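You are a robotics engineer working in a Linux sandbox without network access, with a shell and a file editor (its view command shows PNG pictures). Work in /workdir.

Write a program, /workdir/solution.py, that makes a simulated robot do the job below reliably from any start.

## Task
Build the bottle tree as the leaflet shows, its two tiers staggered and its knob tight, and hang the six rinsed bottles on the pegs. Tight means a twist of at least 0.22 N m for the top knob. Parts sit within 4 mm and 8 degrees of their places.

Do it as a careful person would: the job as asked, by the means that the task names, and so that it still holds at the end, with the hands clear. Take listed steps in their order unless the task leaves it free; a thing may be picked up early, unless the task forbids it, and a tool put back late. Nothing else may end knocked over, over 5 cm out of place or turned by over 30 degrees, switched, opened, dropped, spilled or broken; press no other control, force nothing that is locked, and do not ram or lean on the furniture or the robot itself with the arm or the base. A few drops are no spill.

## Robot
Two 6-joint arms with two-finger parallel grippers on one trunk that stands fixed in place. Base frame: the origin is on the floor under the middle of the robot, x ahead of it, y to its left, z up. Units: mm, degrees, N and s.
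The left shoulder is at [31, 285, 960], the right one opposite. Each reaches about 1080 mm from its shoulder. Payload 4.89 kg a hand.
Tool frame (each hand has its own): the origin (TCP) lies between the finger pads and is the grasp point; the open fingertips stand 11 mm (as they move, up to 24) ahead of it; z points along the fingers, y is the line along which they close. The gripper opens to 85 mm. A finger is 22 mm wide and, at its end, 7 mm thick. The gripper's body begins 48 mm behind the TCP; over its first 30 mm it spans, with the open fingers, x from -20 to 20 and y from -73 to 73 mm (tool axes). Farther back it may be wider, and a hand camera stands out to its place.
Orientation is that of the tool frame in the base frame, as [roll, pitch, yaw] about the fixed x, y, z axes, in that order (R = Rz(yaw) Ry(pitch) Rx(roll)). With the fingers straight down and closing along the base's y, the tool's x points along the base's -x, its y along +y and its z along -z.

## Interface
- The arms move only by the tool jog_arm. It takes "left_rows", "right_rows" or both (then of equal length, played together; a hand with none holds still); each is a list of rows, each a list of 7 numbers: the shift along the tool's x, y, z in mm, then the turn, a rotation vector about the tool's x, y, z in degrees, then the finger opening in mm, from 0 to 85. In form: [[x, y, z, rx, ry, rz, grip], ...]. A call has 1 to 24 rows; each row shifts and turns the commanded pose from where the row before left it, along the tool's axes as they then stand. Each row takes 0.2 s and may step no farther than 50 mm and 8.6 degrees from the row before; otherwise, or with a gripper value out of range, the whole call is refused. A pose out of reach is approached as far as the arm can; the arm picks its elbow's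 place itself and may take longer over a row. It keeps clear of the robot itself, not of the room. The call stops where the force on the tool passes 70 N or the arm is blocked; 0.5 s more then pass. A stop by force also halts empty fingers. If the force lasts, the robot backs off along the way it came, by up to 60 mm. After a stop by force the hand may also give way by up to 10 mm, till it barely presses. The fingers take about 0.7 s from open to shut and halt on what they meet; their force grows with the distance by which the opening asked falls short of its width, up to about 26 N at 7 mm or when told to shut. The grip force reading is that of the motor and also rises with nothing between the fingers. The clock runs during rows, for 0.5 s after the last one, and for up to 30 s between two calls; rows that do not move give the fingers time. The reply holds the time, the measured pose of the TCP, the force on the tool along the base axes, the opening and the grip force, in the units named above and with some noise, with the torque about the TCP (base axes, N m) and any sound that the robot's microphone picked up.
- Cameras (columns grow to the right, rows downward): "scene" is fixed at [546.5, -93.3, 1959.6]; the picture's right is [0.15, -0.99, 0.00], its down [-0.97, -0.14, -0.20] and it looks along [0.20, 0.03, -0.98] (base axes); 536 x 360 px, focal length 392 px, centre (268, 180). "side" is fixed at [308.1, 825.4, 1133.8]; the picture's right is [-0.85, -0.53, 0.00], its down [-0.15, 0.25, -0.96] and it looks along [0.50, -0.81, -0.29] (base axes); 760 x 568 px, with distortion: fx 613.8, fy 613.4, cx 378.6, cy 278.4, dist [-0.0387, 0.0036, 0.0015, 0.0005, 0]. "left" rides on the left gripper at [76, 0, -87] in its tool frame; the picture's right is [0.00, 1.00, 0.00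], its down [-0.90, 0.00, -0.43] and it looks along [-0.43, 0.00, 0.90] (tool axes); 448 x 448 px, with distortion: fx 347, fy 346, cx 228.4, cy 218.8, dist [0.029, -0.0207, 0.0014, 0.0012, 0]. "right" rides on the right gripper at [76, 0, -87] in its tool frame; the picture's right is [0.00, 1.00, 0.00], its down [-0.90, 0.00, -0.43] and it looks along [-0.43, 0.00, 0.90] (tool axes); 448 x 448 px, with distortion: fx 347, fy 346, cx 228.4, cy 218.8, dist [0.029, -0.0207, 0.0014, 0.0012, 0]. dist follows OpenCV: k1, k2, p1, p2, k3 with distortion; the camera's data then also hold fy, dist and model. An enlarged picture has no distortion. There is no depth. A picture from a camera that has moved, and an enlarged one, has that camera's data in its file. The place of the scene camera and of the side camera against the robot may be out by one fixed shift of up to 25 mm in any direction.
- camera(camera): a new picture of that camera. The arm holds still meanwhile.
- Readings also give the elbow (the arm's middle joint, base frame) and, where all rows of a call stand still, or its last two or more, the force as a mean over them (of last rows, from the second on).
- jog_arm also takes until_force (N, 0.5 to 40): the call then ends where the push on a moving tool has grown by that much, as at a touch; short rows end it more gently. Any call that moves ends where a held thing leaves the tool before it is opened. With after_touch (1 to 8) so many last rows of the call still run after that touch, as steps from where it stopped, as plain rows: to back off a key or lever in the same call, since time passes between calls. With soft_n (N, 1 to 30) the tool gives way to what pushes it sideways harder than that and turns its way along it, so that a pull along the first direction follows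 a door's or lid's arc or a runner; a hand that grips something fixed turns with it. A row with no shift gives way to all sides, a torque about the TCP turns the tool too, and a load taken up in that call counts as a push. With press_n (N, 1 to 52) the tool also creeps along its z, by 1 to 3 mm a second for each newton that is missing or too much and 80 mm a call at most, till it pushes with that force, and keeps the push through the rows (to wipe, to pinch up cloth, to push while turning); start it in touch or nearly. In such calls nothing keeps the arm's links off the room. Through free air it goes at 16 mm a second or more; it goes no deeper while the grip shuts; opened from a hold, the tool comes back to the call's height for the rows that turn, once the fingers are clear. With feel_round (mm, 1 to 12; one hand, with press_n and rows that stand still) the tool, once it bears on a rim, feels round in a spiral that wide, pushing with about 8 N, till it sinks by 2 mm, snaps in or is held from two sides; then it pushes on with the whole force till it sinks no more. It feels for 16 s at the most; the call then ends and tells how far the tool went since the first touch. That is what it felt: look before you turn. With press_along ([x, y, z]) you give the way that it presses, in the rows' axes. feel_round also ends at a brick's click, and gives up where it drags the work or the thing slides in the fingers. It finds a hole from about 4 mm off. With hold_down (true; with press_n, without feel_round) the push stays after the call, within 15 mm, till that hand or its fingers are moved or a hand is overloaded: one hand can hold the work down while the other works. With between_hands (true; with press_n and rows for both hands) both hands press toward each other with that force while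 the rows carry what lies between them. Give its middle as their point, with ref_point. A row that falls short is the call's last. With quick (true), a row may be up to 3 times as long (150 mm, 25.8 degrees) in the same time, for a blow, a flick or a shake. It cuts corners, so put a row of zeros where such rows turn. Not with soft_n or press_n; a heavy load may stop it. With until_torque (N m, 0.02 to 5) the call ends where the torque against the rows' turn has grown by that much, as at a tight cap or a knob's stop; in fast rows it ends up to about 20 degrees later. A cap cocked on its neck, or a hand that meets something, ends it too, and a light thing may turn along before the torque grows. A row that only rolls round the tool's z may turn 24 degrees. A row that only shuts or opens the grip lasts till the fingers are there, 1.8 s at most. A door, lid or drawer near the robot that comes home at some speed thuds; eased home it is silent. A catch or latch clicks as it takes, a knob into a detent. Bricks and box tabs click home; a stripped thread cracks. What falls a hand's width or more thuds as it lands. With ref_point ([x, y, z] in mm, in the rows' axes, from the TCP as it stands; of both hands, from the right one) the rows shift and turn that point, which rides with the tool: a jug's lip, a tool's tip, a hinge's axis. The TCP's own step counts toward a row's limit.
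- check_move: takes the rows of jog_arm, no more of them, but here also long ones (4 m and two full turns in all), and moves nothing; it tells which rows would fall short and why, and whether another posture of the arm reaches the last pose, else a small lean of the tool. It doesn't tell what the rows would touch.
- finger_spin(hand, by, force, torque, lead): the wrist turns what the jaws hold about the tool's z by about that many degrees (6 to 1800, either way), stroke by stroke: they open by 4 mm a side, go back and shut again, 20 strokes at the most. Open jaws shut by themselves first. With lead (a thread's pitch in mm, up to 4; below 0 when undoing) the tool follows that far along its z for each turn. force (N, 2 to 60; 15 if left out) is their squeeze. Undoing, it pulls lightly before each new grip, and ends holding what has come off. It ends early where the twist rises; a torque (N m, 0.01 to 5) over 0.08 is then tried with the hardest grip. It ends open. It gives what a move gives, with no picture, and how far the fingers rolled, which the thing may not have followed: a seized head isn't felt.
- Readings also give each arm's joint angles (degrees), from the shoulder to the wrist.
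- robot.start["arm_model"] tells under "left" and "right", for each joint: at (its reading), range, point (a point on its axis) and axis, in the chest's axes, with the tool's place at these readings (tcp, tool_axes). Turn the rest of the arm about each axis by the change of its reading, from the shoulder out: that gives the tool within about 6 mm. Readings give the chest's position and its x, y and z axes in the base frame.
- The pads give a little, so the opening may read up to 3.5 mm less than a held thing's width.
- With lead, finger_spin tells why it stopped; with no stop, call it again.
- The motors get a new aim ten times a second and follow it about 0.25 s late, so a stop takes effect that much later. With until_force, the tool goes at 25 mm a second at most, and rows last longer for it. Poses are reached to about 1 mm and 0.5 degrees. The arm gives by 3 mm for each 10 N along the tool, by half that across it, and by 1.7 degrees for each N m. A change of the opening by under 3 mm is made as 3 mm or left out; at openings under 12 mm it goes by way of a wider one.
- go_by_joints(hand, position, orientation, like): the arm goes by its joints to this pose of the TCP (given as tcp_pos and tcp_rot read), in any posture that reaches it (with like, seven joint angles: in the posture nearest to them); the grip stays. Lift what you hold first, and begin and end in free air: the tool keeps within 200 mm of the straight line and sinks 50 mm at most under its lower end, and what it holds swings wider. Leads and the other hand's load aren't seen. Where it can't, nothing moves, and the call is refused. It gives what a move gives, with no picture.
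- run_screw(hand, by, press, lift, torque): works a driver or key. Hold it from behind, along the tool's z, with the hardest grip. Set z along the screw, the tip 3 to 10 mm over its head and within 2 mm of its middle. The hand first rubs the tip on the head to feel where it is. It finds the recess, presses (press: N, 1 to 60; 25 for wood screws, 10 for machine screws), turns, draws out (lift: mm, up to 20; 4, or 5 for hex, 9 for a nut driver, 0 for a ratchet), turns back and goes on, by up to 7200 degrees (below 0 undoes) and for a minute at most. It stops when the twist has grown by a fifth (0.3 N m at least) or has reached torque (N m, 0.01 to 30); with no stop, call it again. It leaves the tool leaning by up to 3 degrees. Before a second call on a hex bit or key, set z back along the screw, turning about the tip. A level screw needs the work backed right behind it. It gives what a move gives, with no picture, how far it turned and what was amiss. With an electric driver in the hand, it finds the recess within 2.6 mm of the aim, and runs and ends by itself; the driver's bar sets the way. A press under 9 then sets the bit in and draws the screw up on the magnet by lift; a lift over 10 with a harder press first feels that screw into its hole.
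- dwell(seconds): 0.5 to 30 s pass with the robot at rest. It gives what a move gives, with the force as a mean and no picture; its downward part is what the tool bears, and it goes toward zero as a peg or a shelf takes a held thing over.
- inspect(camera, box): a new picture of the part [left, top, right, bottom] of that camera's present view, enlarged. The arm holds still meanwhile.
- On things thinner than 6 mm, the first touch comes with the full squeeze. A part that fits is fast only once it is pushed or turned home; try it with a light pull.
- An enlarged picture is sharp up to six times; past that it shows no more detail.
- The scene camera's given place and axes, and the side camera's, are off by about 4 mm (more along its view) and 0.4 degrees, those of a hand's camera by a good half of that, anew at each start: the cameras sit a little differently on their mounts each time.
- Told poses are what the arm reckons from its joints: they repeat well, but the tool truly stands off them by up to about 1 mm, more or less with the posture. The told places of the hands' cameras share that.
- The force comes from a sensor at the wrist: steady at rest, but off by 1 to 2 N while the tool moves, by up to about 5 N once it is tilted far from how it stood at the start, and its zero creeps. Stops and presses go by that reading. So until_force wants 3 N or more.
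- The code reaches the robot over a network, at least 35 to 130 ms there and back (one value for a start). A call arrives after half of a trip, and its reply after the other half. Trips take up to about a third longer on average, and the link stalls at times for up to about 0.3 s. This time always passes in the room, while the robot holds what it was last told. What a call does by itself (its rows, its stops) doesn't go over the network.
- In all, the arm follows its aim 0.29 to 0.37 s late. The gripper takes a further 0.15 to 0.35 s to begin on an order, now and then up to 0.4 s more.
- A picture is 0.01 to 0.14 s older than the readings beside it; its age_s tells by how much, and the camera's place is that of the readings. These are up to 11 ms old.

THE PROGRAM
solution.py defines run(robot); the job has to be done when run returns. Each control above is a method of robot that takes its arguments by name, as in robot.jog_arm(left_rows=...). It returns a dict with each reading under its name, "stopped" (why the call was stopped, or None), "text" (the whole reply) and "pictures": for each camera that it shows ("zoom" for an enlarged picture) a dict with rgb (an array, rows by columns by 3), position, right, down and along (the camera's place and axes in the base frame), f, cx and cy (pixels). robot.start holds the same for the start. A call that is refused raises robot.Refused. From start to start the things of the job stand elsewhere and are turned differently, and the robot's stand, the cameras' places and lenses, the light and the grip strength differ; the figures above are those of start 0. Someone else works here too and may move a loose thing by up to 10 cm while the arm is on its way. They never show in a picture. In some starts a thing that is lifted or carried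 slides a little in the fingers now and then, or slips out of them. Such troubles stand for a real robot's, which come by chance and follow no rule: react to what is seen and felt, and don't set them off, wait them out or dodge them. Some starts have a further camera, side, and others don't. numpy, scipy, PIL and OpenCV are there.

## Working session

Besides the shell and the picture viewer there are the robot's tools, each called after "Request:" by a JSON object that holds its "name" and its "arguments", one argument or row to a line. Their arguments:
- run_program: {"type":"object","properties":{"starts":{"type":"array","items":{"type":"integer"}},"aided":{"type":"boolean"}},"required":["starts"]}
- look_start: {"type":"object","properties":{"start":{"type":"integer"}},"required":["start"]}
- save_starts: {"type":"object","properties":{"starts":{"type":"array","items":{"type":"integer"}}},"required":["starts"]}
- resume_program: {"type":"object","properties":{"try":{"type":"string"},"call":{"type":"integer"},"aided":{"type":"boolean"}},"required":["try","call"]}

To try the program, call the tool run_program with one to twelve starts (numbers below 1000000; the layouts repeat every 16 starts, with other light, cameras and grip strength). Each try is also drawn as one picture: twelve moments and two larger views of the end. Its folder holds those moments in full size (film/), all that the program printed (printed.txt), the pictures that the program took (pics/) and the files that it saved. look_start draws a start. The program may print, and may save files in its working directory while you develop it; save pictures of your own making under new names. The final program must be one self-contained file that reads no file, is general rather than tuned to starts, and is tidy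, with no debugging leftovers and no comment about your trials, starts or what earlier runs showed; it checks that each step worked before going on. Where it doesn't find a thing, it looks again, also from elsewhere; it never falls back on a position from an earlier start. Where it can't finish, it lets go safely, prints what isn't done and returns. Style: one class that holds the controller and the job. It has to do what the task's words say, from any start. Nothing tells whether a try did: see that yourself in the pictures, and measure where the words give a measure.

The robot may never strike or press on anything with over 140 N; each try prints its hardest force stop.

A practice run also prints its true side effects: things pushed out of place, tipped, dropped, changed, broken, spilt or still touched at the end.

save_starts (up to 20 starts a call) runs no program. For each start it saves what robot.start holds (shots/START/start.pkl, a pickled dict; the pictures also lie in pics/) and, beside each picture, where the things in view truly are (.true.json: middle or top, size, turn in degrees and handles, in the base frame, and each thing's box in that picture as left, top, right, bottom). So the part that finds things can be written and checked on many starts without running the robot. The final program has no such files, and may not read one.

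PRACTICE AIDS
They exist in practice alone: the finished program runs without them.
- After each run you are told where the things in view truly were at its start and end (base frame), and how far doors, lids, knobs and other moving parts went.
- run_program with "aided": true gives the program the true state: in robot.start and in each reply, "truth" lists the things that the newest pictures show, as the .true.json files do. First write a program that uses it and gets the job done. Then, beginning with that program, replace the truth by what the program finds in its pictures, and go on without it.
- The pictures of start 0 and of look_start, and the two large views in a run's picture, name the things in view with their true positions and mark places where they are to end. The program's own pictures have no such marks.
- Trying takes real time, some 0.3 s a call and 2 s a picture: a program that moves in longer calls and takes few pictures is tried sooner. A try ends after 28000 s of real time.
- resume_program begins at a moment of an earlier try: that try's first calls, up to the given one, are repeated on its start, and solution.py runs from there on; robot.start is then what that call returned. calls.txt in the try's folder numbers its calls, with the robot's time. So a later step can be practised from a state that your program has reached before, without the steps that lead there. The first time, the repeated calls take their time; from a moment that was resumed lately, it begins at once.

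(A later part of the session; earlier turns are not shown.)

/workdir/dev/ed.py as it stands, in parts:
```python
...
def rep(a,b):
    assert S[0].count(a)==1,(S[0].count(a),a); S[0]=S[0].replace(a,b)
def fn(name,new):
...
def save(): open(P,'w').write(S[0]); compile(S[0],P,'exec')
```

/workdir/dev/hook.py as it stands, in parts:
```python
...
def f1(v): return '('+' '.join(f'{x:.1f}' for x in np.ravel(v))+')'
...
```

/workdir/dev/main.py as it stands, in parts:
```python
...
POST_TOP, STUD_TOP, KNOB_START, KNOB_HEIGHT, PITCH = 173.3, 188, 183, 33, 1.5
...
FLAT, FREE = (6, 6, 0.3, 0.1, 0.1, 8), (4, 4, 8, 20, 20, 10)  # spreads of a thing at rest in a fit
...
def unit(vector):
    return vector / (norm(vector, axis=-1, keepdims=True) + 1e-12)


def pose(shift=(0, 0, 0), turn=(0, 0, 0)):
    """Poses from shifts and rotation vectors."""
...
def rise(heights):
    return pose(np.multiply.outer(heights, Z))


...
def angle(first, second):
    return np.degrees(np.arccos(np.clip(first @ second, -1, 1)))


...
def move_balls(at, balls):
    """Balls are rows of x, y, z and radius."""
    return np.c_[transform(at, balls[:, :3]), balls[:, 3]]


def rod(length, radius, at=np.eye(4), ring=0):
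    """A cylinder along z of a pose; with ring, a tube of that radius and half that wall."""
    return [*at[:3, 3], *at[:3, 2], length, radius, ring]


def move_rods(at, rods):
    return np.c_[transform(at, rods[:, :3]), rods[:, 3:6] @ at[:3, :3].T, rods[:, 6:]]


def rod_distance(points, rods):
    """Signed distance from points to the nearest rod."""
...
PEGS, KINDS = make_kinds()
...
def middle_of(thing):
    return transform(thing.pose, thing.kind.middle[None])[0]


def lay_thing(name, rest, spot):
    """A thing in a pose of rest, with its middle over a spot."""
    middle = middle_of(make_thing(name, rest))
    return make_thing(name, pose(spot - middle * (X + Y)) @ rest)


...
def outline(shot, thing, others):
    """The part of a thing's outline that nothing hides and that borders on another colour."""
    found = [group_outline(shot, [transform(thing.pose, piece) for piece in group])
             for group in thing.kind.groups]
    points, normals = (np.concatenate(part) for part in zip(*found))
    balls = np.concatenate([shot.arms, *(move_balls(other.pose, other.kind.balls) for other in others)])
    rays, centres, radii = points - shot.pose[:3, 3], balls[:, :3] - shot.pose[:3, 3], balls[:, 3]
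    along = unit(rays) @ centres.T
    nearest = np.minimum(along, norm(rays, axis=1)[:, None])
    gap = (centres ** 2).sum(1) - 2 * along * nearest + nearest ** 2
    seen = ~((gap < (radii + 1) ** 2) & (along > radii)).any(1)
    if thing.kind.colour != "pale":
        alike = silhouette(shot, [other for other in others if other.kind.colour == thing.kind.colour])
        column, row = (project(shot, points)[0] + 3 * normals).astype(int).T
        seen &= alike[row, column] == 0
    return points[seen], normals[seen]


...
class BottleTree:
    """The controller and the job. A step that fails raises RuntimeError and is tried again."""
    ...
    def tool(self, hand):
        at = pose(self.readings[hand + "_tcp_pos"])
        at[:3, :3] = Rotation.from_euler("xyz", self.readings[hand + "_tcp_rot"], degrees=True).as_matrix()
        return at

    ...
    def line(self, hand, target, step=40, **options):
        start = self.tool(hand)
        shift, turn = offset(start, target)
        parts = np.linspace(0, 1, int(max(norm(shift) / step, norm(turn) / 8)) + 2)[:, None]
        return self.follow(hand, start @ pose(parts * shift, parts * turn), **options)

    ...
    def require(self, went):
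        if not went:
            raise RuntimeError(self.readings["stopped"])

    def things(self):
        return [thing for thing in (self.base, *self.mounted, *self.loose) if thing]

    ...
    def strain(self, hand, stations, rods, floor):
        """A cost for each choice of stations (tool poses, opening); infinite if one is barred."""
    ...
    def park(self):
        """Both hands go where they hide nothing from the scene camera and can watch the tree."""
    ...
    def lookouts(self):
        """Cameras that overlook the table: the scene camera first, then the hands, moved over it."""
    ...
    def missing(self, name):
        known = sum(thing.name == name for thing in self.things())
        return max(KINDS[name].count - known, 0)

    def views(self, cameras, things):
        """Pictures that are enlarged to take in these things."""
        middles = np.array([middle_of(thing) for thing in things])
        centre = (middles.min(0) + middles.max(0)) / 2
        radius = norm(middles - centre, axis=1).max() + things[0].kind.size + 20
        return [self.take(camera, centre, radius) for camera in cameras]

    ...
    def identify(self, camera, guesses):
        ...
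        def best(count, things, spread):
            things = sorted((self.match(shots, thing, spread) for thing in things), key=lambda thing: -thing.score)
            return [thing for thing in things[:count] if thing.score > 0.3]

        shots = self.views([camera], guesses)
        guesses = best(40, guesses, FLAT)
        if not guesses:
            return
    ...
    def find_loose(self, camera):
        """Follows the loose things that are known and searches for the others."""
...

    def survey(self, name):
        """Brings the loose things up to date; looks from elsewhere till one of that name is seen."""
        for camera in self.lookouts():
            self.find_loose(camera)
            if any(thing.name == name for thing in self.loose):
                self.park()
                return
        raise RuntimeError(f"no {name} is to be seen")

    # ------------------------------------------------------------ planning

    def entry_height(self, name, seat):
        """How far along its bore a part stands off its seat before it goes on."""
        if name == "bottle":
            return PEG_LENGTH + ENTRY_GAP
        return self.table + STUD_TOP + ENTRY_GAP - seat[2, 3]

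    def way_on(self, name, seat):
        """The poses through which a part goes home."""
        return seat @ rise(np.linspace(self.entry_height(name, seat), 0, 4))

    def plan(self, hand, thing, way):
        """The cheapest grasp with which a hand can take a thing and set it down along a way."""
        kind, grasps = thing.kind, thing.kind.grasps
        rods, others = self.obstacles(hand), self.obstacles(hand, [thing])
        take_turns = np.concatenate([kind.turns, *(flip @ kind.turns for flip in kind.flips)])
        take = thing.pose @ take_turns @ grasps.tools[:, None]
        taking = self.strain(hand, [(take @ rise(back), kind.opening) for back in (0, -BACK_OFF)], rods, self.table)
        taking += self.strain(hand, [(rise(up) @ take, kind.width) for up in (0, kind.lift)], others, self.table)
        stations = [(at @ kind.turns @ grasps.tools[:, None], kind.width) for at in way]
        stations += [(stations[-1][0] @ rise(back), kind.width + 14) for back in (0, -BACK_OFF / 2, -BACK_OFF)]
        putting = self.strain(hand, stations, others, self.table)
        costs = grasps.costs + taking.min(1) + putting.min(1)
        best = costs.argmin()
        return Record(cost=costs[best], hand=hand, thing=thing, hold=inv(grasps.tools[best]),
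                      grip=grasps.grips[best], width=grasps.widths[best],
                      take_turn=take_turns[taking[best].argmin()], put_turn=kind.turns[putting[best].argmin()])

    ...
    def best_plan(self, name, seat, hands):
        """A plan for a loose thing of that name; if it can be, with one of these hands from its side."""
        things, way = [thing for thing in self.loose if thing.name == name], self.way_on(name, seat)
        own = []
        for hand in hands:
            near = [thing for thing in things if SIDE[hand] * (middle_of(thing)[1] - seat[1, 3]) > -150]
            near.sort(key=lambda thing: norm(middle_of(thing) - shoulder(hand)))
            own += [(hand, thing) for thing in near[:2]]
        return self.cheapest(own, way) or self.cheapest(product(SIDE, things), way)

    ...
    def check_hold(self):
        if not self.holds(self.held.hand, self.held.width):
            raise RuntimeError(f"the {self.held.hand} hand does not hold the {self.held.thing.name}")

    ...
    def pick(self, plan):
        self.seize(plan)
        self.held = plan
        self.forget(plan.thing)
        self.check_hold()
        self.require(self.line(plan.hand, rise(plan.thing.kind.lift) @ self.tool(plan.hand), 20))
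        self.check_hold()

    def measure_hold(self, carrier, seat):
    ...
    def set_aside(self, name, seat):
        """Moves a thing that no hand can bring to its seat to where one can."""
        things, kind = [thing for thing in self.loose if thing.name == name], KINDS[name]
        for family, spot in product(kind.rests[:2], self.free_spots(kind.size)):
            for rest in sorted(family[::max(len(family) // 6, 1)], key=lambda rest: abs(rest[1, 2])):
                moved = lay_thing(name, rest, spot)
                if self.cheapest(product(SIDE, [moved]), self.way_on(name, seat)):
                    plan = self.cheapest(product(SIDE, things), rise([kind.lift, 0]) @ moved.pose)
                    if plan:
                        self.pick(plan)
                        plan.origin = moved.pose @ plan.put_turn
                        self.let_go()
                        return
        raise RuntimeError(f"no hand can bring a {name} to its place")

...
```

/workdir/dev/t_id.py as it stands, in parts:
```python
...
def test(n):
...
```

```bash
cd /workdir/dev && cat t_id.py && cat t_find.py && cat ed.py && cat mk.sh && cat hook.py h_stress.py h_full.py && nproc
```

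```text
"offline: identification of fallen things from drop.pkl"
from reach import *
import time
def test(n):
    D=pickle.load(open(f'/workdir/runs/014_start{n}/drop.pkl','rb')); s=world(n); s.base.pose=D['base']; s.table=D['table']; s.loose=[]; s.layout=[]
    s.cameras={sh.name:sh.camera for sh in D['shots'][:3]}; used=[]
    def take(name,target=None,radius=None):
        if target is None: sh=[sh for sh in D['shots'][:3] if sh.name==name][0]
        else:
            sh=min([sh for sh in D['shots'][3:] if sh.name==name],key=lambda sh:norm(sh.about['centre']-target))
            if norm(sh.about['centre']-target)>50: 
                sh=[sh for sh in D['shots'][:3] if sh.name==name][0]
                if radius>150: sh=[sh for sh in D['shots'][3:] if sh.name==name and 'sleeve' in sh.about['name'] and norm(sh.about['centre']-target)<130 and not any(norm(middle_of(t)-sh.about['centre'])<20 for t in s.loose)]; sh=sh[0] if sh else D['shots'][0]
        used.append(sh); return copy.copy(sh)
    s.take=take; t0=time.process_time()
    for _ in range(2): s.find_loose('scene')
    out=[f'start {n} cpu {time.process_time()-t0:.0f}']
    for t in D['truth']:
        k={'eeve':'sleeve','tier':'tier','knob':'knob','ttle':'bottle'}.get(t['name'][-4:])
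        if not k: continue
        def cs(th): return [transform(th.pose@spin(a),np.array([{'sleeve':(0,0,20),'knob':(0,0,16.5),'tier':(23,0,49),'bottle':(0,0,95)}[k]],float))[0] for a in(0,120,240)]
        c=[(norm(p-t['centre']),p,th) for th in s.loose if th.name==k for p in cs(th)]
        d,p,th=min(c,key=lambda c:c[0],default=(99,0,0))
        out.append(f"  {k} tilt {t['tilt']} z {t['centre'][2]}: "+(f"err {f1(p-t['centre'])} tilt {angle(th.pose[:3,2],Z):.0f} score {th.score:.2f}" if d<40 else 'MISSED'))
    out.append(f'  found {len(s.loose)}')
    return '\n'.join(out)
if __name__=='__main__':
    with mp.Pool(2) as p:
        for r in p.imap(test,(0,2,3,5)): print(r)
"offline: find_loose replayed on the pictures of a run. case=(run, fit no before, name)"
from reach import *
import time
def setup(run,fit,after=1):
    L=load(run); F=ready(L[fit-1]); s=world(0); ev=F['ev']; s.base=ev[0]; s.table=s.base.pose[2,3]
    on=lambda t: t.pose[2,3]>s.table+18 and norm(t.pose[:2,3]-s.base.pose[:2,3])<60 and (t.name=='bottle' or norm(t.pose[:2,3]-s.base.pose[:2,3])<6)
    s.mounted=[t for t in ev[1:] if on(t) and t is not F['bodies'][0].things[0]]; s.loose=[t for t in ev[1:] if not on(t)]; s.layout=[]
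    cams={sh.name:sh for sh in F['shots']}; s.cameras={k:v.camera for k,v in cams.items()}
    pics=sorted(glob.glob(f'/workdir/runs/{run}/pics/*_zoom.json'),key=lambda f:int(f.split('/')[-1].split('_')[0]))
    k0=F['shots'][-1].pic+1; k1=L[fit]['shots'][0].pic if fit<len(L) else len(pics); pool=[]
    for p in pics[k0:k1]:
        j=json.load(open(p)); told=camera_pose(j)
        for n,c in cams.items():
            if norm(told[:3,3]-c.told[:3,3])<3:
                pool.append(Record(name=n,camera=c.camera,rgb=(cv2.imread(p[:-4]+'png')[:,:,::-1]*c.camera.gain).astype(np.float32),f=j['f'],centre=np.array([j['cx'],j['cy']])-.5,told=told,pose=told@c.camera.error,arms=c.arms,spread=c.spread,file=p))
    pool+=F['shots']+ready(L[fit-2])['shots']
    def take(name,target=None,radius=None):
        P=[sh for sh in pool if sh.name==name]
        if target is not None:
            def fits(sh):
                px,d=project(sh,target[None]); r=sh.f*(radius-25)/d[0]; return (px[0]-r>0).all() and (px[0]+r<sh.rgb.shape[1::-1]).all()
            Q=[sh for sh in P if fits(sh)]
            if Q: return copy.copy(max(Q,key=lambda sh:sh.f))
        return copy.copy(min(P,key=lambda sh:sh.f))
    s.take=take; return s,[t for tr in F['truth'] for t in tr or []]
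def case(a):
    run,fit,name=a; s,T=setup(run,fit); n=len(s.loose); old=list(s.loose); t0=time.process_time(); s.find_loose('scene'); out=f'{a} cpu {time.process_time()-t0:.0f}: '
    for th in s.loose:
        if all(th is not o for o in old):
            P=[transform(th.pose@spin(a),np.array([{'sleeve':(0,0,20),'knob':(0,0,16.5),'tier':(23,0,49),'bottle':(0,0,95)}[th.name]],float))[0] for a in(0,120,240)]
            e=min([(norm(p-t['centre']),f1(p-t['centre'])+f" truetilt {t['tilt']}") for p in P for t in T if t['name'].endswith(th.name)],default=(0,''))[1]
            out+=f'{th.name} score {th.score:.2f} tilt {angle(th.pose[:3,2],Z):.0f} err {e}; '
    return out
def cases(pat):
    out=[]
    for d in sorted(glob.glob(f'/workdir/runs/{pat}')):
        armed=False; names=set()
        for l in open(d+'/moves.txt'):
            w=l.split()
            if 'grip<release' in l: armed=True
            if armed and len(w)>6 and w[1]=='in_place' and float(w[6])<.4: out.append((d.split('/')[-1],int(w[0][3:]),w[2])); armed=False; names.add(w[2])
    return out
if __name__=='__main__':
    C=[c for c in cases(sys.argv[1]) if c[2] in sys.argv[2]]
    with mp.Pool(2) as p:
        for r in p.imap(case,C): print(r)
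"usage: from ed import *; rep(old,new); fn(name,newsrc); save()"
import re
P='/workdir/dev/main.py'; S=[open(P).read()]
def rep(a,b):
    assert S[0].count(a)==1,(S[0].count(a),a); S[0]=S[0].replace(a,b)
def fn(name,new):
    m=re.search(r'^( *)def '+name+r'\(',S[0],re.M) if not name.startswith('.') else re.search(r'^(    )def '+name[1:]+r'\(',S[0],re.M)
    ind=len(m.group(1)); lines=S[0][m.start():].split('\n'); n=1
    while n<len(lines) and (not lines[n].strip() or len(lines[n])-len(lines[n].lstrip())>ind): n+=1
    while not lines[n-1].strip(): n-=1
    new=new.strip('\n')
    if not new: 
        while not lines[n].strip(): n+=1
    S[0]=S[0][:m.start()]+'\n'.join(([new] if new else [])+lines[n:])
def save(): open(P,'w').write(S[0]); compile(S[0],P,'exec')
#!/bin/sh
cd /workdir; cat dev/main.py dev/hook.py dev/${1:-h_full.py} > solution.py; python3 -c "import solution"; date


# ======================= development hook (not part of the final program)
import pickle, sys, time
def true_pose(t):
    c=np.array(t['centre']); n=t['name']
    if 'wine' in n: return 'bottle',c,t
    if 'tier' in n: return 'tier',(pose(c)@spin(t['yaw'])@pose((-23,0,-49)))[:3,3],t
    for k,h in(('base',94),('sleeve',20),('knob',16.5)):
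        if k in n: return k,c-h*Z,t
    return None,None,t
def f1(v): return '('+' '.join(f'{x:.1f}' for x in np.ravel(v))+')'
class Spy:
    def __init__(s,r): s.r=r; s.start=r.start; s.Refused=r.Refused; s.truth=r.start.get('truth'); s.n=0; s.log=open('moves.txt','w',buffering=1)
    def __getattr__(s,name):
        def call(**k):
            out=getattr(s.r,name)(**k); s.n+=1
            if name=='inspect': s.truth=out.get('truth'); s.truths[s.n]=s.truth
            else:
                h=s.h='left' if 'left_rows' in k else 'right' if 'right_rows' in k else s.h; rows=k.get(h+'_rows',[])
                fr=sys._getframe(1); names=[]
                while fr and len(names)<4: names.append(fr.f_code.co_name); fr=fr.f_back
                extra=out['text'].split('chest axes')[-1].split(']]')[-1].strip()[:200]
                if 'tighten' in names: extra+=' '+str([(t['name'][-4:],t['yaw']) for t in out.get('truth') or [] if 'knob' in t['name'] or 'base' in t['name']])
                if 'hear' in out['text'] or 'sound' in out['text']: extra+=' SOUND '+' '.join(l for l in out['text'].split('\n') if 'hear' in l or 'sound' in l)[:120]
                print(s.n,out['clock'],h[0],'<'.join(n for n in names if n not in('follow','require')),len(rows),f1(out[h+'_tcp_pos']),'F',f1(out[h+'_wrist_force']),'M',out[h+'_moment'],'g',out[h+'_opening'],(out['stopped'] or '')[:70] if not extra else '',extra,file=s.log)
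            return out
        return call
    truths={}; h='left'
class Dev(BottleTree):
    nfit=0
    def take(s,name,*a):
        shot=BottleTree.take(s,name,*a); shot.call=s.robot.n; shot.pic=len(s.robot.truths)-1; shot.name=name; return shot
    def identify(s,camera,guesses):
        n=len(s.loose); BottleTree.identify(s,camera,guesses)
        if len(s.loose)>n:
            th=s.loose[-1]; k=th.name; P=[transform(th.pose@spin(a),np.array([{'sleeve':(0,0,20),'knob':(0,0,16.5),'tier':(23,0,49),'bottle':(0,0,95)}[k]],float))[0] for a in(0,120,240)]
            T=[t for tr in list(s.robot.truths.values())[-3:] for t in tr or [] if t['name'].endswith(k)]
            e=min([(norm(p-t['centre']),f1(p-t['centre'])+f" truetilt {t['tilt']}") for p in P for t in T],default=(0,''))[1]
            print(f'  identify {k} by {camera} of {len(guesses)} score {th.score:.2f} at {f1(middle_of(th))} tilt {angle(th.pose[:3,2],Z):.0f} err {e}',file=s.robot.log)
        else: print(f'  reject {guesses[0].name} of {len(guesses)} at {f1(middle_of(guesses[0]))}',file=s.robot.log)
    def seize(s,plan):
        print(f'  plan {plan.thing.name} {plan.hand} cost {plan.cost:.0f} grasp {f1(inv(plan.hold)[:3,3])} lean {angle(inv(plan.hold)[:3,2],-Z):.0f}',file=s.robot.log); BottleTree.seize(s,plan)
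    def fit(s,shots,bodies,reaches=(8,5,3,2,1.2),cameras=()):
        who=sys._getframe(1).f_code.co_name
        if who in('match','find_loose'): return BottleTree.fit(s,shots,bodies,reaches,cameras)
        s.nfit+=1
        ev=s.things()+([s.held.thing] if s.held else [])
        keep=[sh.rgb for sh in shots]; allt={id(t):t for t in ev+[t for b in bodies for t,_ in b.starts]}.values(); kinds=[t.kind for t in allt]
        for sh in shots: sh.rgb=None
        for t in allt: t.kind=None
        with open('fits.pkl','ab') as f: pickle.dump(dict(n=s.nfit,who=who,shots=shots,bodies=bodies,ev=ev,reaches=reaches,cameras=cameras,truth=[s.robot.truths.get(sh.call) for sh in shots]),f)
        for sh,r in zip(shots,keep): sh.rgb=r
        for t,k in zip(allt,kinds): t.kind=k
        BottleTree.fit(s,shots,bodies,reaches,cameras)
        T=[true_pose(t) for sh in shots for t in (s.robot.truths.get(sh.call) or [])]
        for b in bodies:
            th=b.things[0]; p=th.pose[:3,3]+(95*th.pose[:3,2] if th.name=='bottle' else 0); yaw=np.degrees(np.arctan2(th.pose[1,0],th.pose[0,0]))
            e=min([(norm(p-c),f1(p-c)+(f' yaw {(yaw-t["yaw"]+30)%60-30:.1f}' if n in('base','tier') else '')) for n,c,t in T if n==th.name],default=(0,''))[1]
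            d=inv(b.frame)@th.pose@inv(b.starts[0][1])@b.frame
            print(f'  fit{s.nfit} {who} {th.name} seen {b.seen} sup {b.support:.2f} at {f1(p)} moved {f1(offset(np.eye(4),d))} err {e}',file=s.robot.log)
import random
class Drop(Dev):
    cut=None; todo=False; rnd=random.Random()
    def follow(s,hand,path,**o):
        if s.cut is not None and s.held:
            n=len(path)-1
            if s.cut<n:
                rows=np.c_[(*offset(path[:-1],path[1:]),np.where(np.arange(n)<s.cut,s.opening[hand],s.opening[hand]+24))][:s.cut+3][-24:].tolist()
                s.opening[hand]+=24; s.cut=None; s.todo=False
                s.readings=s.robot.jog_arm(**{hand+'_rows':rows}); s.readings=s.robot.dwell(seconds=.5); raise RuntimeError('TEST DROP at '+f1(s.tool(hand)[:3,3]))
            s.cut-=n
        return Dev.follow(s,hand,path,**o)
    def pick(s,plan):
        s.cut=s.rnd.randrange(0,{'sleeve':8,'knob':10,'tier':12,'bottle':22}[plan.thing.name]) if s.todo else None; Dev.pick(s,plan)
    def measure_hold(s,*a): s.cut=None; s.todo=False; return Dev.measure_hold(s,*a)
    def mount(s,name,*a): s.todo=name!='bottle' or s.rnd.random()<.5; return Dev.mount(s,name,*a)
    def fasten(s): s.mount('knob',s.base,rise(KNOB_START)); print('knob on')
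    def set_aside(s,*a): print('set aside',a[0]); Dev.set_aside(s,*a)
def run(robot):
    t=time.time(); Drop(Spy(robot)).run(); print('real',round(time.time()-t),'cpu',round(time.process_time()))
def run(robot):
    t=time.time(); Dev(Spy(robot)).run(); print('real',round(time.time()-t),'cpu',round(time.process_time()))
2
```

```bash
cd /workdir/dev && grep -n "def identify" -A28 main_v6.py; ls /tmp/m1.py && grep -n "def identify" -A28 /tmp/m1.py; ls /workdir /workdir/tries 2>/dev/null | head -100
```

```text
842:    def identify(self, camera, guesses):
843-        """Takes the best of the guesses as a loose thing if all cameras bear it out."""
844-        shots = self.views([camera], guesses)
845-        guesses = sorted((self.match(shots, guess, FLAT) for guess in guesses), key=lambda thing: -thing.score)
846-        guesses = [guess for guess in guesses[:10] if guess.score > 0.4]
847-        if not guesses:
848-            return
849-        shots += self.views([other for other in self.cameras if other != camera], guesses)
850-        for shot in shots:
851-            shot.spread = np.repeat((1, 0.1), 3)
852-        flat = [self.match(shots, guess, FLAT) for guess in guesses]
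853-        free = [self.match(shots, guess, FREE) for guess in flat]
854-        for thing in flat:
855-            usual = angle(thing.pose[:3, 2], Z) - angle(thing.kind.rests[0][0, :3, 2], Z)
856-            thing.score += 0.15 if abs(usual) < 5 else 0.08
857-        best = max(flat + free, key=lambda thing: thing.score)
858-        if best.score > 0.72:
859-            self.loose.append(best)
860-            if sum(thing.name == best.name for thing in self.layout) < best.kind.count:
861-                self.layout.append(make_thing(best.name, best.pose))
862-
863-    def places(self, shot, name):
864-        """Guesses, place by place. A sleeve is as pale as the dish, so all of that is tried for it."""
865-        centre = self.base.pose[:3, 3]
866-        for guesses in search(shot, name, self.table, self.things()):
867-            for thing in guesses:
868-                if norm((middle_of(thing) - centre)[:2]) < 110:
869-                    thing.pose = rise(DISH_FLOOR) @ thing.pose
870-            yield guesses
/tmp/m1.py
865:    def identify(self, camera, guesses):
866-        """Takes the best of the guesses as a loose thing if all cameras bear it out."""
867-        shots = self.views([camera], guesses)
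868-        guesses = sorted((self.match(shots, guess, FLAT) for guess in guesses), key=lambda thing: -thing.score)
869-        guesses = [guess for guess in guesses[:10] if guess.score > 0.4]
870-        if not guesses:
871-            return
872-        shots += self.views([other for other in self.cameras if other != camera], guesses)
873-        for shot in shots:
874-            shot.spread = np.repeat((1, 0.1), 3)
875-        flat = [self.match(shots, guess, FLAT) for guess in guesses]
876-        free = [self.match(shots, guess, FREE) for guess in flat]
877-        for thing in flat:
878-            usual = angle(thing.pose[:3, 2], Z) - angle(thing.kind.rests[0][0, :3, 2], Z)
879-            thing.score += 0.15 if abs(usual) < 5 else 0.08
880-        best = max(flat + free, key=lambda thing: thing.score)
881-        if best.score > 0.72:
882-            self.loose.append(best)
883-            if sum(thing.name == best.name for thing in self.layout) < best.kind.count:
884-                self.layout.append(make_thing(best.name, best.pose))
885-
886-    def places(self, shot, name):
887-        """Guesses, place by place. A sleeve is as pale as the dish, so all of that is tried for it."""
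888-        centre = self.base.pose[:3, 3]
889-        for guesses in search(shot, name, self.table, self.things()):
890-            for thing in guesses:
891-                if norm((middle_of(thing) - centre)[:2]) < 110:
892-                    thing.pose = rise(DISH_FLOOR) @ thing.pose
893-            yield guesses
/workdir:
dev
lay.py
pics
runs
shots
solution.py
start0
```

```bash
cd /workdir/dev && export OMP_NUM_THREADS=1; export PYTHONPATH=.:$PYTHONPATH; cp main.py main_v7.py; cat > /tmp/dbg.py <<'E'
import t_id, main
from reach import *
om=main.BottleTree.match
def match(s,shots,g,spread):
    t=om(s,shots,g,spread)
    if g.name=='tier': print(len(shots),spread is main.FREE,f1(middle_of(t)),f'{angle(t.pose[:3,2],Z):.0f} {t.score:.2f}')
    return t
main.BottleTree.match=match
print(t_id.test(3))
E
python3 /tmp/dbg.py 2>&1 | tail -150 | awk '{printf "%s | ", $0; if (NR%3==0) print ""}'
```

```text
1 False (910.1 62.0 778.7) 0 0.08 | 1 False (904.6 67.2 783.1) 59 0.53 | 1 False (904.4 67.5 783.1) 59 0.53 | 
1 False (904.8 67.0 783.1) 59 0.53 | 1 False (902.1 69.3 783.1) 59 0.49 | 1 False (900.9 69.4 783.1) 59 0.44 | 
1 False (892.6 52.2 783.1) 59 0.11 | 1 False (890.1 51.9 783.1) 59 0.15 | 1 False (889.3 53.2 783.1) 59 0.20 | 
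1 False (904.7 67.0 783.1) 59 0.54 | 1 False (891.4 50.7 783.1) 59 0.21 | 1 False (890.8 50.7 783.1) 59 0.20 | 
1 False (902.8 69.9 783.1) 59 0.13 | 3 False (907.9 63.1 783.2) 59 0.20 | 3 False (907.9 63.1 783.2) 59 0.20 | 
3 False (907.7 63.2 783.2) 59 0.20 | 3 False (907.8 63.1 783.2) 59 0.20 | 3 False (907.3 63.1 783.2) 59 0.20 | 
3 False (907.1 62.9 783.2) 59 0.20 | 1 False (900.9 -72.0 778.7) 0 0.94 | 1 False (917.9 -75.2 783.1) 59 0.26 | 
1 False (904.7 -91.8 783.1) 59 0.15 | 1 False (904.6 -88.8 783.1) 59 0.13 | 1 False (904.3 -94.8 783.1) 59 0.22 | 
1 False (917.6 -75.4 783.1) 59 0.25 | 1 False (924.2 -70.8 783.1) 59 0.15 | 1 False (914.7 -68.7 783.1) 59 0.10 | 
1 False (904.4 -68.3 783.1) 59 0.11 | 1 False (907.3 -64.7 783.1) 59 0.05 | 1 False (915.9 -69.4 783.1) 59 0.11 | 
1 False (884.9 -63.3 783.1) 59 0.07 | 1 False (871.3 -63.2 783.1) 59 0.14 | 3 False (900.9 -72.4 778.6) 0 0.92 | 
3 True (901.2 -72.6 777.2) 0 0.93 | 1 False (778.2 10.0 778.7) 0 0.04 | 1 False (759.2 -3.6 783.1) 59 0.03 | 
1 False (757.5 -7.7 775.1) 59 0.06 | 1 False (772.5 6.1 783.1) 59 0.02 | 1 False (765.2 -4.3 783.1) 59 0.05 | 
1 False (770.0 4.0 783.1) 59 0.04 | 1 False (769.7 25.2 783.1) 59 0.04 | 1 False (759.2 4.8 783.1) 59 0.03 | 
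1 False (764.7 12.0 783.1) 59 0.05 | 1 False (779.9 -6.8 783.1) 59 0.05 | 1 False (788.0 13.3 783.1) 59 0.05 | 
1 False (756.7 -7.4 775.1) 59 0.05 | 1 False (768.4 -7.0 783.1) 59 0.09 | 1 False (979.8 67.9 770.7) 0 0.07 | 
1 False (944.7 83.2 775.1) 59 0.05 | 1 False (948.3 87.7 775.1) 59 0.07 | 1 False (947.7 77.6 775.1) 59 0.05 | 
1 False (953.6 77.2 775.1) 59 0.03 | 1 False (996.9 71.9 775.1) 59 0.11 | 1 False (947.8 77.5 775.1) 59 0.05 | 
1 False (990.0 77.3 775.1) 59 0.08 | 1 False (952.0 90.1 775.1) 59 0.06 | 1 False (943.9 81.1 775.1) 59 0.04 | 
1 False (951.6 90.2 775.1) 59 0.06 | 1 False (955.6 72.6 775.1) 59 0.03 | 1 False (966.7 71.5 775.1) 59 0.04 | 
1 False (914.2 57.1 778.7) 0 0.12 | 1 False (904.6 67.3 783.1) 59 0.51 | 1 False (903.7 68.0 783.1) 59 0.49 | 
1 False (904.8 67.0 783.1) 59 0.50 | 1 False (902.0 69.5 783.1) 59 0.51 | 1 False (892.1 52.9 783.1) 59 0.12 | 
1 False (901.2 69.6 783.1) 59 0.42 | 1 False (889.3 53.3 783.1) 59 0.21 | 1 False (889.9 52.3 783.1) 59 0.15 | 
1 False (892.4 49.7 783.1) 59 0.17 | 1 False (904.7 67.0 783.1) 59 0.51 | 1 False (891.0 50.8 783.1) 59 0.23 | 
1 False (890.9 50.5 783.1) 59 0.20 | 3 False (907.8 63.0 783.2) 59 0.22 | 3 False (907.8 63.0 783.2) 59 0.22 | 
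3 False (906.8 62.7 783.2) 59 0.21 | 3 False (908.0 63.1 783.2) 59 0.23 | 3 False (907.6 62.9 783.2) 59 0.22 | 
3 False (906.8 62.8 783.2) 59 0.21 | 1 False (979.8 67.9 770.7) 0 0.07 | 1 False (944.6 83.3 775.1) 59 0.05 | 
1 False (948.3 87.7 775.1) 59 0.07 | 1 False (996.9 71.9 775.1) 59 0.11 | 1 False (947.7 77.6 775.1) 59 0.05 | 
1 False (953.6 77.2 775.1) 59 0.03 | 1 False (947.4 77.5 775.1) 59 0.05 | 1 False (990.0 77.3 775.1) 59 0.08 | 
1 False (962.0 71.9 775.1) 59 0.02 | 1 False (952.0 90.1 775.1) 59 0.07 | 1 False (944.0 81.2 775.1) 59 0.05 | 
1 False (951.6 90.2 775.1) 59 0.06 | 1 False (955.6 72.6 775.1) 59 0.03 | start 3 cpu 11 | 
  sleeve tilt 90 z 759.0: err (-0.8 -1.7 1.6) tilt 90 score 0.87 |   tier tilt 45 z 790.0: MISSED |   bottle tilt 90 z 773.0: err (-0.1 -1.3 -0.3) tilt 90 score 1.07 | 
  bottle tilt 96 z 768.0: err (-1.7 -1.8 0.9) tilt 85 score 0.74 |   bottle tilt 90 z 773.0: err (-1.0 -1.9 -0.3) tilt 90 score 1.05 |   sleeve tilt 90 z 768.0: err (0.6 -1.7 -1.0) tilt 88 score 0.86 | 
  tier tilt 0 z 797.0: err (0.5 -0.2 0.6) tilt 0 score 1.07 |   bottle tilt 90 z 773.0: err (-0.9 -1.2 -0.2) tilt 90 score 1.03 |   bottle tilt 90 z 767.0: err (-2.4 -0.4 5.4) tilt 90 score 1.01 | 
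  bottle tilt 90 z 773.0: err (1.7 -1.2 -0.3) tilt 90 score 1.06 |   knob tilt 89 z 768.0: err (-0.3 -1.2 0.6) tilt 90 score 0.79 |   found 10 | 
```

```bash
cd /workdir/dev && export OMP_NUM_THREADS=1; export PYTHONPATH=.:$PYTHONPATH; cat > /tmp/e.py <<'E'
from ed import *
rep('''            things = sorted((self.match(shots, thing, spread) for thing in things), key=lambda thing: -thing.score)
            return [thing for thing in things[:count] if thing.score > 0.3]

        shots = self.views([camera], guesses)
        guesses = best(40, guesses, FLAT)
''','''            things = [self.match(shots, thing, spread) for thing in things]
            return sorted(things, key=lambda thing: -thing.score)[:count]

        shots = self.views([camera], guesses)
        guesses = [thing for thing in best(40, guesses, FLAT) if thing.score > 0.3]
''')
save()
E
python3 /tmp/e.py; python3 t_id.py; python3 t_find.py '01[67]*' sleeve,knob,tier
```

```text
start 0 cpu 14
  sleeve tilt 90 z 768.0: err (0.1 0.4 0.9) tilt 90 score 0.96
  tier tilt 59 z 774.0: err (1.5 0.5 1.1) tilt 59 score 1.02
  bottle tilt 90 z 773.0: err (-0.2 -0.9 0.0) tilt 90 score 0.96
  bottle tilt 90 z 773.0: err (-0.4 -1.1 -0.0) tilt 90 score 1.07
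  bottle tilt 90 z 773.0: err (-0.1 -1.1 0.0) tilt 90 score 0.99
  sleeve tilt 90 z 768.0: err (-0.3 0.5 0.9) tilt 90 score 0.90
  tier tilt 59 z 774.0: err (0.8 0.9 1.2) tilt 59 score 1.04
  bottle tilt 85 z 774.0: err (-0.7 0.8 1.1) tilt 95 score 0.84
  bottle tilt 90 z 767.0: err (-2.9 1.0 5.8) tilt 90 score 0.79
  bottle tilt 90 z 773.0: err (1.5 -0.2 0.0) tilt 90 score 1.10
  knob tilt 180 z 764.0: err (0.1 -0.0 1.4) tilt 180 score 1.25
  found 11
start 2 cpu 13
  sleeve tilt 90 z 65.0: MISSED
  tier tilt 60 z 774.0: err (-1.1 0.2 1.4) tilt 59 score 1.00
  bottle tilt 90 z 773.0: err (0.4 -0.3 0.2) tilt 90 score 1.07
  bottle tilt 85 z 775.0: err (-1.7 -0.0 2.3) tilt 96 score 0.89
  bottle tilt 90 z 767.0: err (-1.7 -0.2 5.9) tilt 90 score 0.98
  sleeve tilt 90 z 768.0: err (-0.2 -0.4 1.0) tilt 90 score 0.77
  tier tilt 59 z 774.0: err (0.6 1.0 1.4) tilt 59 score 1.03
  bottle tilt 90 z 773.0: err (0.5 0.3 0.2) tilt 90 score 1.05
  bottle tilt 90 z 773.0: err (1.6 -0.1 0.2) tilt 90 score 0.97
  bottle tilt 90 z 773.0: err (1.1 0.0 0.2) tilt 90 score 0.96
  knob tilt 180 z 764.0: err (0.0 0.3 1.6) tilt 180 score 1.29
  found 10
start 3 cpu 10
  sleeve tilt 90 z 759.0: err (-0.7 -1.7 1.6) tilt 90 score 0.93
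  tier tilt 45 z 790.0: err (0.0 -1.1 -0.9) tilt 45 score 0.94
  bottle tilt 90 z 773.0: err (-0.1 -1.3 -0.3) tilt 90 score 1.07
  bottle tilt 96 z 768.0: err (-1.7 -1.8 0.9) tilt 85 score 0.74
  bottle tilt 90 z 773.0: err (-1.0 -1.9 -0.3) tilt 90 score 1.05
  sleeve tilt 90 z 768.0: err (0.6 -1.7 -1.0) tilt 88 score 0.86
  tier tilt 0 z 797.0: err (0.4 -0.2 0.6) tilt 0 score 1.09
  bottle tilt 90 z 773.0: err (-0.9 -1.2 -0.2) tilt 90 score 1.03
  bottle tilt 90 z 767.0: err (-2.4 -0.4 5.4) tilt 90 score 1.01
  bottle tilt 90 z 773.0: err (1.7 -1.2 -0.3) tilt 90 score 1.06
  knob tilt 89 z 768.0: err (-0.3 -1.2 0.6) tilt 90 score 0.79
  found 11
start 5 cpu 17
  sleeve tilt 180 z 760.0: err (0.2 -0.5 0.8) tilt 0 score 1.01
  tier tilt 59 z 804.0: err (0.8 -0.1 0.7) tilt 59 score 1.06
  bottle tilt 90 z 773.0: err (1.8 -0.6 -0.1) tilt 90 score 1.10
  bottle tilt 90 z 767.0: err (-2.5 0.3 5.7) tilt 90 score 1.07
  bottle tilt 90 z 773.0: err (0.8 -0.6 -0.1) tilt 90 score 1.10
  sleeve tilt 180 z 768.0: MISSED
  tier tilt 52 z 806.0: err (-0.5 -0.3 -0.0) tilt 52 score 0.94
  bottle tilt 90 z 773.0: err (-0.2 -0.0 -0.0) tilt 90 score 1.00
  bottle tilt 90 z 773.0: err (-0.1 0.4 -0.1) tilt 90 score 0.95
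  bottle tilt 90 z 773.0: err (0.1 -0.7 -0.0) tilt 90 score 1.10
  knob tilt 38 z 773.0: MISSED
  found 9
('016_start0', 13, 'sleeve') cpu 0: sleeve score 1.07 tilt 0 err (0.7 -0.3 0.6) truetilt 0; 
('016_start0', 20, 'tier') cpu 1: tier score 0.98 tilt 59 err (0.5 1.4 0.6) truetilt 59; 
('016_start0', 26, 'sleeve') cpu 0: sleeve score 1.07 tilt 0 err (0.4 0.4 0.9) truetilt 0; 
('016_start0', 32, 'tier') cpu 1: tier score 1.13 tilt 0 err (0.8 0.6 0.6) truetilt 0; 
('016_start0', 38, 'knob') cpu 1: knob score 1.03 tilt 90 err (-0.7 -0.4 1.3) truetilt 90; 
('016_start2', 13, 'sleeve') cpu 5: 
('016_start2', 19, 'tier') cpu 2: tier score 1.04 tilt 59 err (0.8 1.0 0.9) truetilt 59; 
('016_start3', 13, 'sleeve') cpu 1: sleeve score 1.08 tilt 0 err (-0.1 -1.7 -0.0) truetilt 0; sleeve score 1.10 tilt 0 err (0.4 -1.0 0.0) truetilt 0; 
('016_start3', 19, 'tier') cpu 1: sleeve score 1.07 tilt 0 err (-0.1 -1.8 -0.3) truetilt 0; tier score 1.07 tilt 0 err (0.4 -1.2 -0.4) truetilt 0; 
('016_start3', 25, 'sleeve') cpu 5: sleeve score 1.00 tilt 0 err (-1.1 -0.9 -0.1) truetilt 180; 
('016_start5', 24, 'sleeve') cpu 1: sleeve score 1.07 tilt 0 err ; sleeve score 1.11 tilt 0 err ; 
('016_start5', 30, 'tier') cpu 1: sleeve score 1.09 tilt 0 err ; tier score 1.14 tilt 0 err ; 
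('016_start5', 36, 'sleeve') cpu 5: sleeve score 0.85 tilt 90 err (-0.3 -0.4 0.6) truetilt 90; 
('016_start7', 13, 'sleeve') cpu 0: sleeve score 1.10 tilt 0 err (0.8 0.3 1.1) truetilt 0; 
('016_start7', 19, 'tier') cpu 0: tier score 1.12 tilt 0 err (1.0 1.2 1.2) truetilt 0; 
('016_start7', 25, 'sleeve') cpu 0: sleeve score 1.11 tilt 0 err (0.4 1.4 1.1) truetilt 0; 
('016_start7', 31, 'tier') cpu 1: tier score 1.02 tilt 59 err (-0.5 1.0 1.7) truetilt 59; 
('016_start7', 37, 'knob') cpu 1: knob score 0.95 tilt 0 err (0.2 1.3 2.4) truetilt 0; 
('016_start9', 13, 'sleeve') cpu 1: sleeve score 1.04 tilt 90 err (0.6 -0.1 0.4) truetilt 90; 
('016_start9', 19, 'tier') cpu 1: tier score 1.14 tilt 0 err (-0.4 0.2 0.2) truetilt 0; 
('016_start9', 25, 'sleeve') cpu 1: sleeve score 1.01 tilt 90 err (0.2 0.3 1.5) truetilt 90; 
('016_start9', 31, 'tier') cpu 0: tier score 1.11 tilt 0 err (0.1 0.0 0.4) truetilt 0; 
('016_start9', 37, 'knob') cpu 1: knob score 0.97 tilt 0 err (-0.6 0.1 1.1) truetilt 0; 
('017_start0', 13, 'sleeve') cpu 5: sleeve score 1.01 tilt 0 err (-0.3 -0.5 0.5) truetilt 180; 
('017_start0', 19, 'tier') cpu 1: sleeve score 1.04 tilt 0 err (0.4 -0.0 0.3) truetilt 180; tier score 1.00 tilt 59 err (0.6 -0.2 0.7) truetilt 59; 
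('017_start0', 26, 'sleeve') cpu 6: sleeve score 0.95 tilt 0 err (-0.4 -0.1 0.7) truetilt 180; 
('017_start0', 36, 'tier') cpu 1: tier score 1.02 tilt 59 err (0.1 0.6 0.5) truetilt 59; 
('017_start0', 45, 'knob') cpu 1: knob score 0.82 tilt 0 err (1.0 0.4 1.0) truetilt 0; 
('017_start10', 24, 'sleeve') cpu 5: sleeve score 1.11 tilt 0 err (0.2 0.0 0.3) truetilt 0; 
('017_start10', 30, 'tier') cpu 6: tier score 1.09 tilt 0 err (-0.1 0.5 0.4) truetilt 0; 
('017_start10', 36, 'sleeve') cpu 5: 
('017_start11', 13, 'sleeve') cpu 5: sleeve score 0.85 tilt 90 err (-1.5 -0.3 2.4) truetilt 90; 
('017_start11', 19, 'tier') cpu 1: tier score 0.97 tilt 52 err (1.3 0.4 0.8) truetilt 52; 
('017_start11', 25, 'sleeve') cpu 0: 
('017_start12', 13, 'sleeve') cpu 5: sleeve score 0.74 tilt 90 err (-0.9 -2.1 0.5) truetilt 90; 
('017_start12', 19, 'tier') cpu 1: sleeve score 0.79 tilt 90 err (-0.4 -2.0 0.4) truetilt 90; tier score 1.14 tilt 0 err (0.1 -1.1 0.4) truetilt 0; 
('017_start12', 26, 'sleeve') cpu 5: sleeve score 0.93 tilt 90 err (-1.0 -1.7 0.3) truetilt 90; 
('017_start12', 34, 'tier') cpu 1: tier score 1.14 tilt 0 err (-0.8 -0.9 0.2) truetilt 0; 
('017_start12', 42, 'knob') cpu 1: knob score 1.31 tilt 180 err (-0.2 -2.1 0.2) truetilt 180; 
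('017_start12', 53, 'knob') cpu 0: 
('017_start12', 63, 'knob') cpu 0: 
('017_start12', 73, 'knob') cpu 0: 
('017_start12', 83, 'knob') cpu 0: 
('017_start14', 13, 'sleeve') cpu 5: sleeve score 0.94 tilt 53 err (-0.3 -0.2 0.2) truetilt 53; 
('017_start14', 19, 'tier') cpu 5: tier score 1.14 tilt 0 err (0.6 0.8 0.2) truetilt 0; sleeve score 0.94 tilt 53 err (-0.5 -0.4 0.3) truetilt 53; 
('017_start14', 25, 'sleeve') cpu 5: sleeve score 0.96 tilt 53 err (-0.2 -0.5 0.2) truetilt 53; 
('017_start2', 13, 'sleeve') cpu 0: sleeve score 1.06 tilt 0 err (0.0 -0.6 1.1) truetilt 0; 
('017_start2', 19, 'tier') cpu 1: tier score 1.01 tilt 59 err (0.3 0.7 0.9) truetilt 59; 
('017_start2', 26, 'sleeve') cpu 0: sleeve score 1.03 tilt 0 err (0.3 0.2 1.1) truetilt 0; 
('017_start2', 33, 'tier') cpu 1: tier score 1.01 tilt 59 err (0.4 0.8 1.3) truetilt 59; 
('017_start2', 39, 'tier') cpu 0: 
('017_start3', 13, 'sleeve') cpu 1: sleeve score 1.04 tilt 0 err (-0.1 -2.0 0.1) truetilt 0; sleeve score 0.98 tilt 0 err (-0.3 -0.7 -0.0) truetilt 0; 
('017_start3', 19, 'tier') cpu 2: tier score 1.04 tilt 59 err (0.8 -1.3 0.0) truetilt 59; 
('017_start3', 26, 'sleeve') cpu 1: sleeve score 0.95 tilt 0 err (-0.4 -1.5 -0.2) truetilt 0; 
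('017_start3', 33, 'tier') cpu 1: tier score 0.83 tilt 42 err (0.4 -1.4 -0.3) truetilt 42; 
('017_start3', 39, 'tier') cpu 0: 
('017_start5', 13, 'sleeve') cpu 1: sleeve score 1.10 tilt 0 err (0.8 -0.3 0.7) truetilt 0; sleeve score 1.09 tilt 0 err (0.3 -0.5 0.7) truetilt 0; 
('017_start5', 19, 'tier') cpu 1: tier score 1.00 tilt 59 err (-0.1 0.5 0.5) truetilt 59; 
('017_start5', 26, 'sleeve') cpu 0: sleeve score 1.09 tilt 0 err (0.7 -0.8 0.5) truetilt 180; 
('017_start5', 33, 'tier') cpu 1: tier score 0.86 tilt 47 err (0.1 0.3 -0.4) truetilt 47; 
('017_start5', 44, 'knob') cpu 1: knob score 1.13 tilt 0 err (-0.6 -0.6 1.2) truetilt 0; 
```

```bash
cd /workdir/dev && export OMP_NUM_THREADS=1; export PYTHONPATH=.:$PYTHONPATH; cat > /tmp/e.py <<'E'
from ed import *
fn('.survey','''
    def survey(self, name):
        """Brings the loose things up to date; looks from elsewhere while one of that name is missing."""
        for camera in self.lookouts():
            self.find_loose(camera)
            if not self.missing(name):
                break
        self.park()
        if not self.candidates(name):
            raise RuntimeError(f"no {name} is to be seen")

    def candidates(self, name):
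        """The loose things of that name. One that has fallen into the dish goes before the others."""
        things = [thing for thing in self.loose if thing.name == name]
        dish = np.array([rod(POST_TOP, 122, self.base.pose)])
        return [thing for thing in things if rod_distance(balls_of(thing)[:, :3], dish).min() < 0] or things
''')
rep('''def lay_thing(name''','''def balls_of(thing):
    return move_balls(thing.pose, thing.kind.balls)


def lay_thing(name''')
rep("*(move_balls(other.pose, other.kind.balls) for other in others)","*map(balls_of, others)")
rep("things, way = [thing for thing in self.loose if thing.name == name], self.way_on(name, seat)","things, way = self.candidates(name), self.way_on(name, seat)")
rep("things, kind = [thing for thing in self.loose if thing.name == name], KINDS[name]","things, kind = self.candidates(name), KINDS[name]")
rep('''    def plan(self, hand, thing, way):''','''    def way_off(self, thing):
        """The shifts that free a loose thing: straight up, or out from under what is mounted."""
        balls, lift = balls_of(thing), thing.kind.lift * Z
        swept = balls[:, :3] + np.linspace(lift / 5, lift, 5)[:, None]
        if all((rod_distance(swept, move_rods(other.pose, other.kind.rods)) > balls[:, 3]).all()
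               for other in self.mounted if other.name != "sleeve"):
            return np.array([lift])
        return 25 * Z + np.outer((0, 90), unit((middle_of(thing) - self.base.pose[:3, 3]) * (X + Y)))

    def plan(self, hand, thing, way):''')
rep("taking += self.strain(hand, [(rise(up) @ take, kind.width) for up in (0, kind.lift)], others, self.table)",
'''stations = [(at @ take, kind.width) for at in (np.eye(4), *pose(self.way_off(thing)))]
        taking += self.strain(hand, stations, others, self.table)''')
rep('''        self.require(self.line(plan.hand, rise(plan.thing.kind.lift) @ self.tool(plan.hand), 20))
        self.check_hold()
''','''        for tool in pose(self.way_off(plan.thing)) @ self.tool(plan.hand):
            self.require(self.line(plan.hand, tool, 20))
            self.check_hold()
''')
save()
E
python3 /tmp/e.py; cat reach.py | head -60; cat t_plan.py; cat t_route.py
```

```text
"offline: can every step be planned with the base at (x,y,yaw)?"
from replay import *
import multiprocessing as mp
class R: Refused=KeyError
def world(n):
    r=R(); r.start=pickle.load(open(f'/workdir/shots/{n}/start.pkl','rb')); s=BottleTree(r); s.table=740.
    for t in json.load(open(f'/workdir/shots/{n}/pics/000_scene.true.json'))['things']:
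        k,c,_=true_pose(t)
        if k=='base': s.base=make_thing(k,pose(c)@spin(t['yaw']))
        elif k=='bottle': s.loose.append(make_thing(k,pose(c)@spin(t['yaw']-90)@pose(turn=90*Y)@rise(-95)))
        elif k and 'cradle' not in t['name']: s.loose.append(make_thing(k,pose(c)@spin(t['yaw'])))
    s.readings=dict(s.readings)
    for h in SIDE:
        at=s.aim(h,np.array([390,400*SIDE[h],1130]),WORK_MIDDLE+120*Z); s.readings[h+'_tcp_pos']=at[:3,3]; s.readings[h+'_tcp_rot']=Rotation.from_matrix(at[:3,:3]).as_euler('xyz',degrees=True)
    s.layout=[make_thing(t.name,t.pose) for t in s.loose]; s.base_home=s.base.pose[:3,3]
    return s
def sim(a):
    n,x,y,yaw=a; s=world(n); s.base.pose=pose((x,y,740))@spin(yaw); out=[]
    def mount(name,carrier,place,hands=tuple(SIDE)):
        try:
            p=s.best_plan(name,carrier.pose@place,hands); out.append(f'{p.hand[0]}{p.cost:.0f}'); s.forget(p.thing)
        except (RuntimeError,AttributeError): out.append('X'+name[0]); s.forget([t for t in s.loose if t.name==name][0])
        t=make_thing(name,carrier.pose@place); s.mounted.append(t); return t
    s.mount=mount; main.print=lambda *a:None
    s.build(); k=mount('knob',s.base,rise(KNOB_START))
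    try: st=s.plan_stroke(k); out.append(f'[{st.sweep} lean{angle(st.grasp[:3,2],-Z):.0f}]')
    except RuntimeError: out.append('XSTROKE')
    k.pose=s.base.pose@rise(174); s.hang()
    return f'{a} '+' '.join(out)
if __name__=='__main__':
    A=[(4,x,y,yaw) for x in(930,960,990) for y in(0,60) for yaw in(-93,-70)]+[(4,900,0,-93)]
    with mp.Pool(2) as p:
        for r in p.imap(sim,A): print(r)
from reach import *
import time
if __name__=='__main__':
    A=[]
    for n in range(16):
        b=world(n).base.pose; A.append((n,round(b[0,3]),round(b[1,3]),round(np.degrees(np.arctan2(b[1,0],b[0,0])))))
    A.append((13,861,24,-85))
    with mp.Pool(2) as p:
        for r in p.imap(sim,A): print(r)
"offline: carry routes"
from reach import *
def routes(n):
    s=world(n); out=[]; log=[]
    def put(h,at): s.readings[h+'_tcp_pos']=at[:3,3]; s.readings[h+'_tcp_rot']=Rotation.from_matrix(at[:3,:3]).as_euler('xyz',degrees=True)
    def follow(h,path,**o): log.append(f1(path[-1][:3,3]-740*Z).replace('.0','')); log[-1]='('+' '.join(str(int(v)) for v in path[-1][:3,3]-740*Z)+')'; put(h,path[-1]); return True
    s.follow=follow
    def mount(name,carrier,place,hands=tuple(SIDE)):
        seat=carrier.pose@place; p=s.best_plan(name,seat,hands); h=p.hand; park=s.tool(h); s.forget(p.thing); s.held=p; s.opening[h]=p.thing.kind.width-8
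        log.clear(); follow(h,[rise(p.thing.kind.lift)@p.thing.pose@p.take_turn@inv(p.hold)])
        s.travel(h,seat@p.put_turn@rise(s.entry_height(name,seat))@inv(p.hold)); out.append(f'{name} {h[0]} '+' '.join(log)); put(h,park); s.held=None
        t=make_thing(name,seat); s.mounted.append(t); return t
    s.mount=mount; main.print=lambda *a:None
    s.build(); k=mount('knob',s.base,rise(KNOB_START)); s.hang(); return '\n'.join(out)
if __name__=='__main__':
    with mp.Pool(2) as p:
        for r in p.imap(routes,map(int,sys.argv[1:])): print(r)
```

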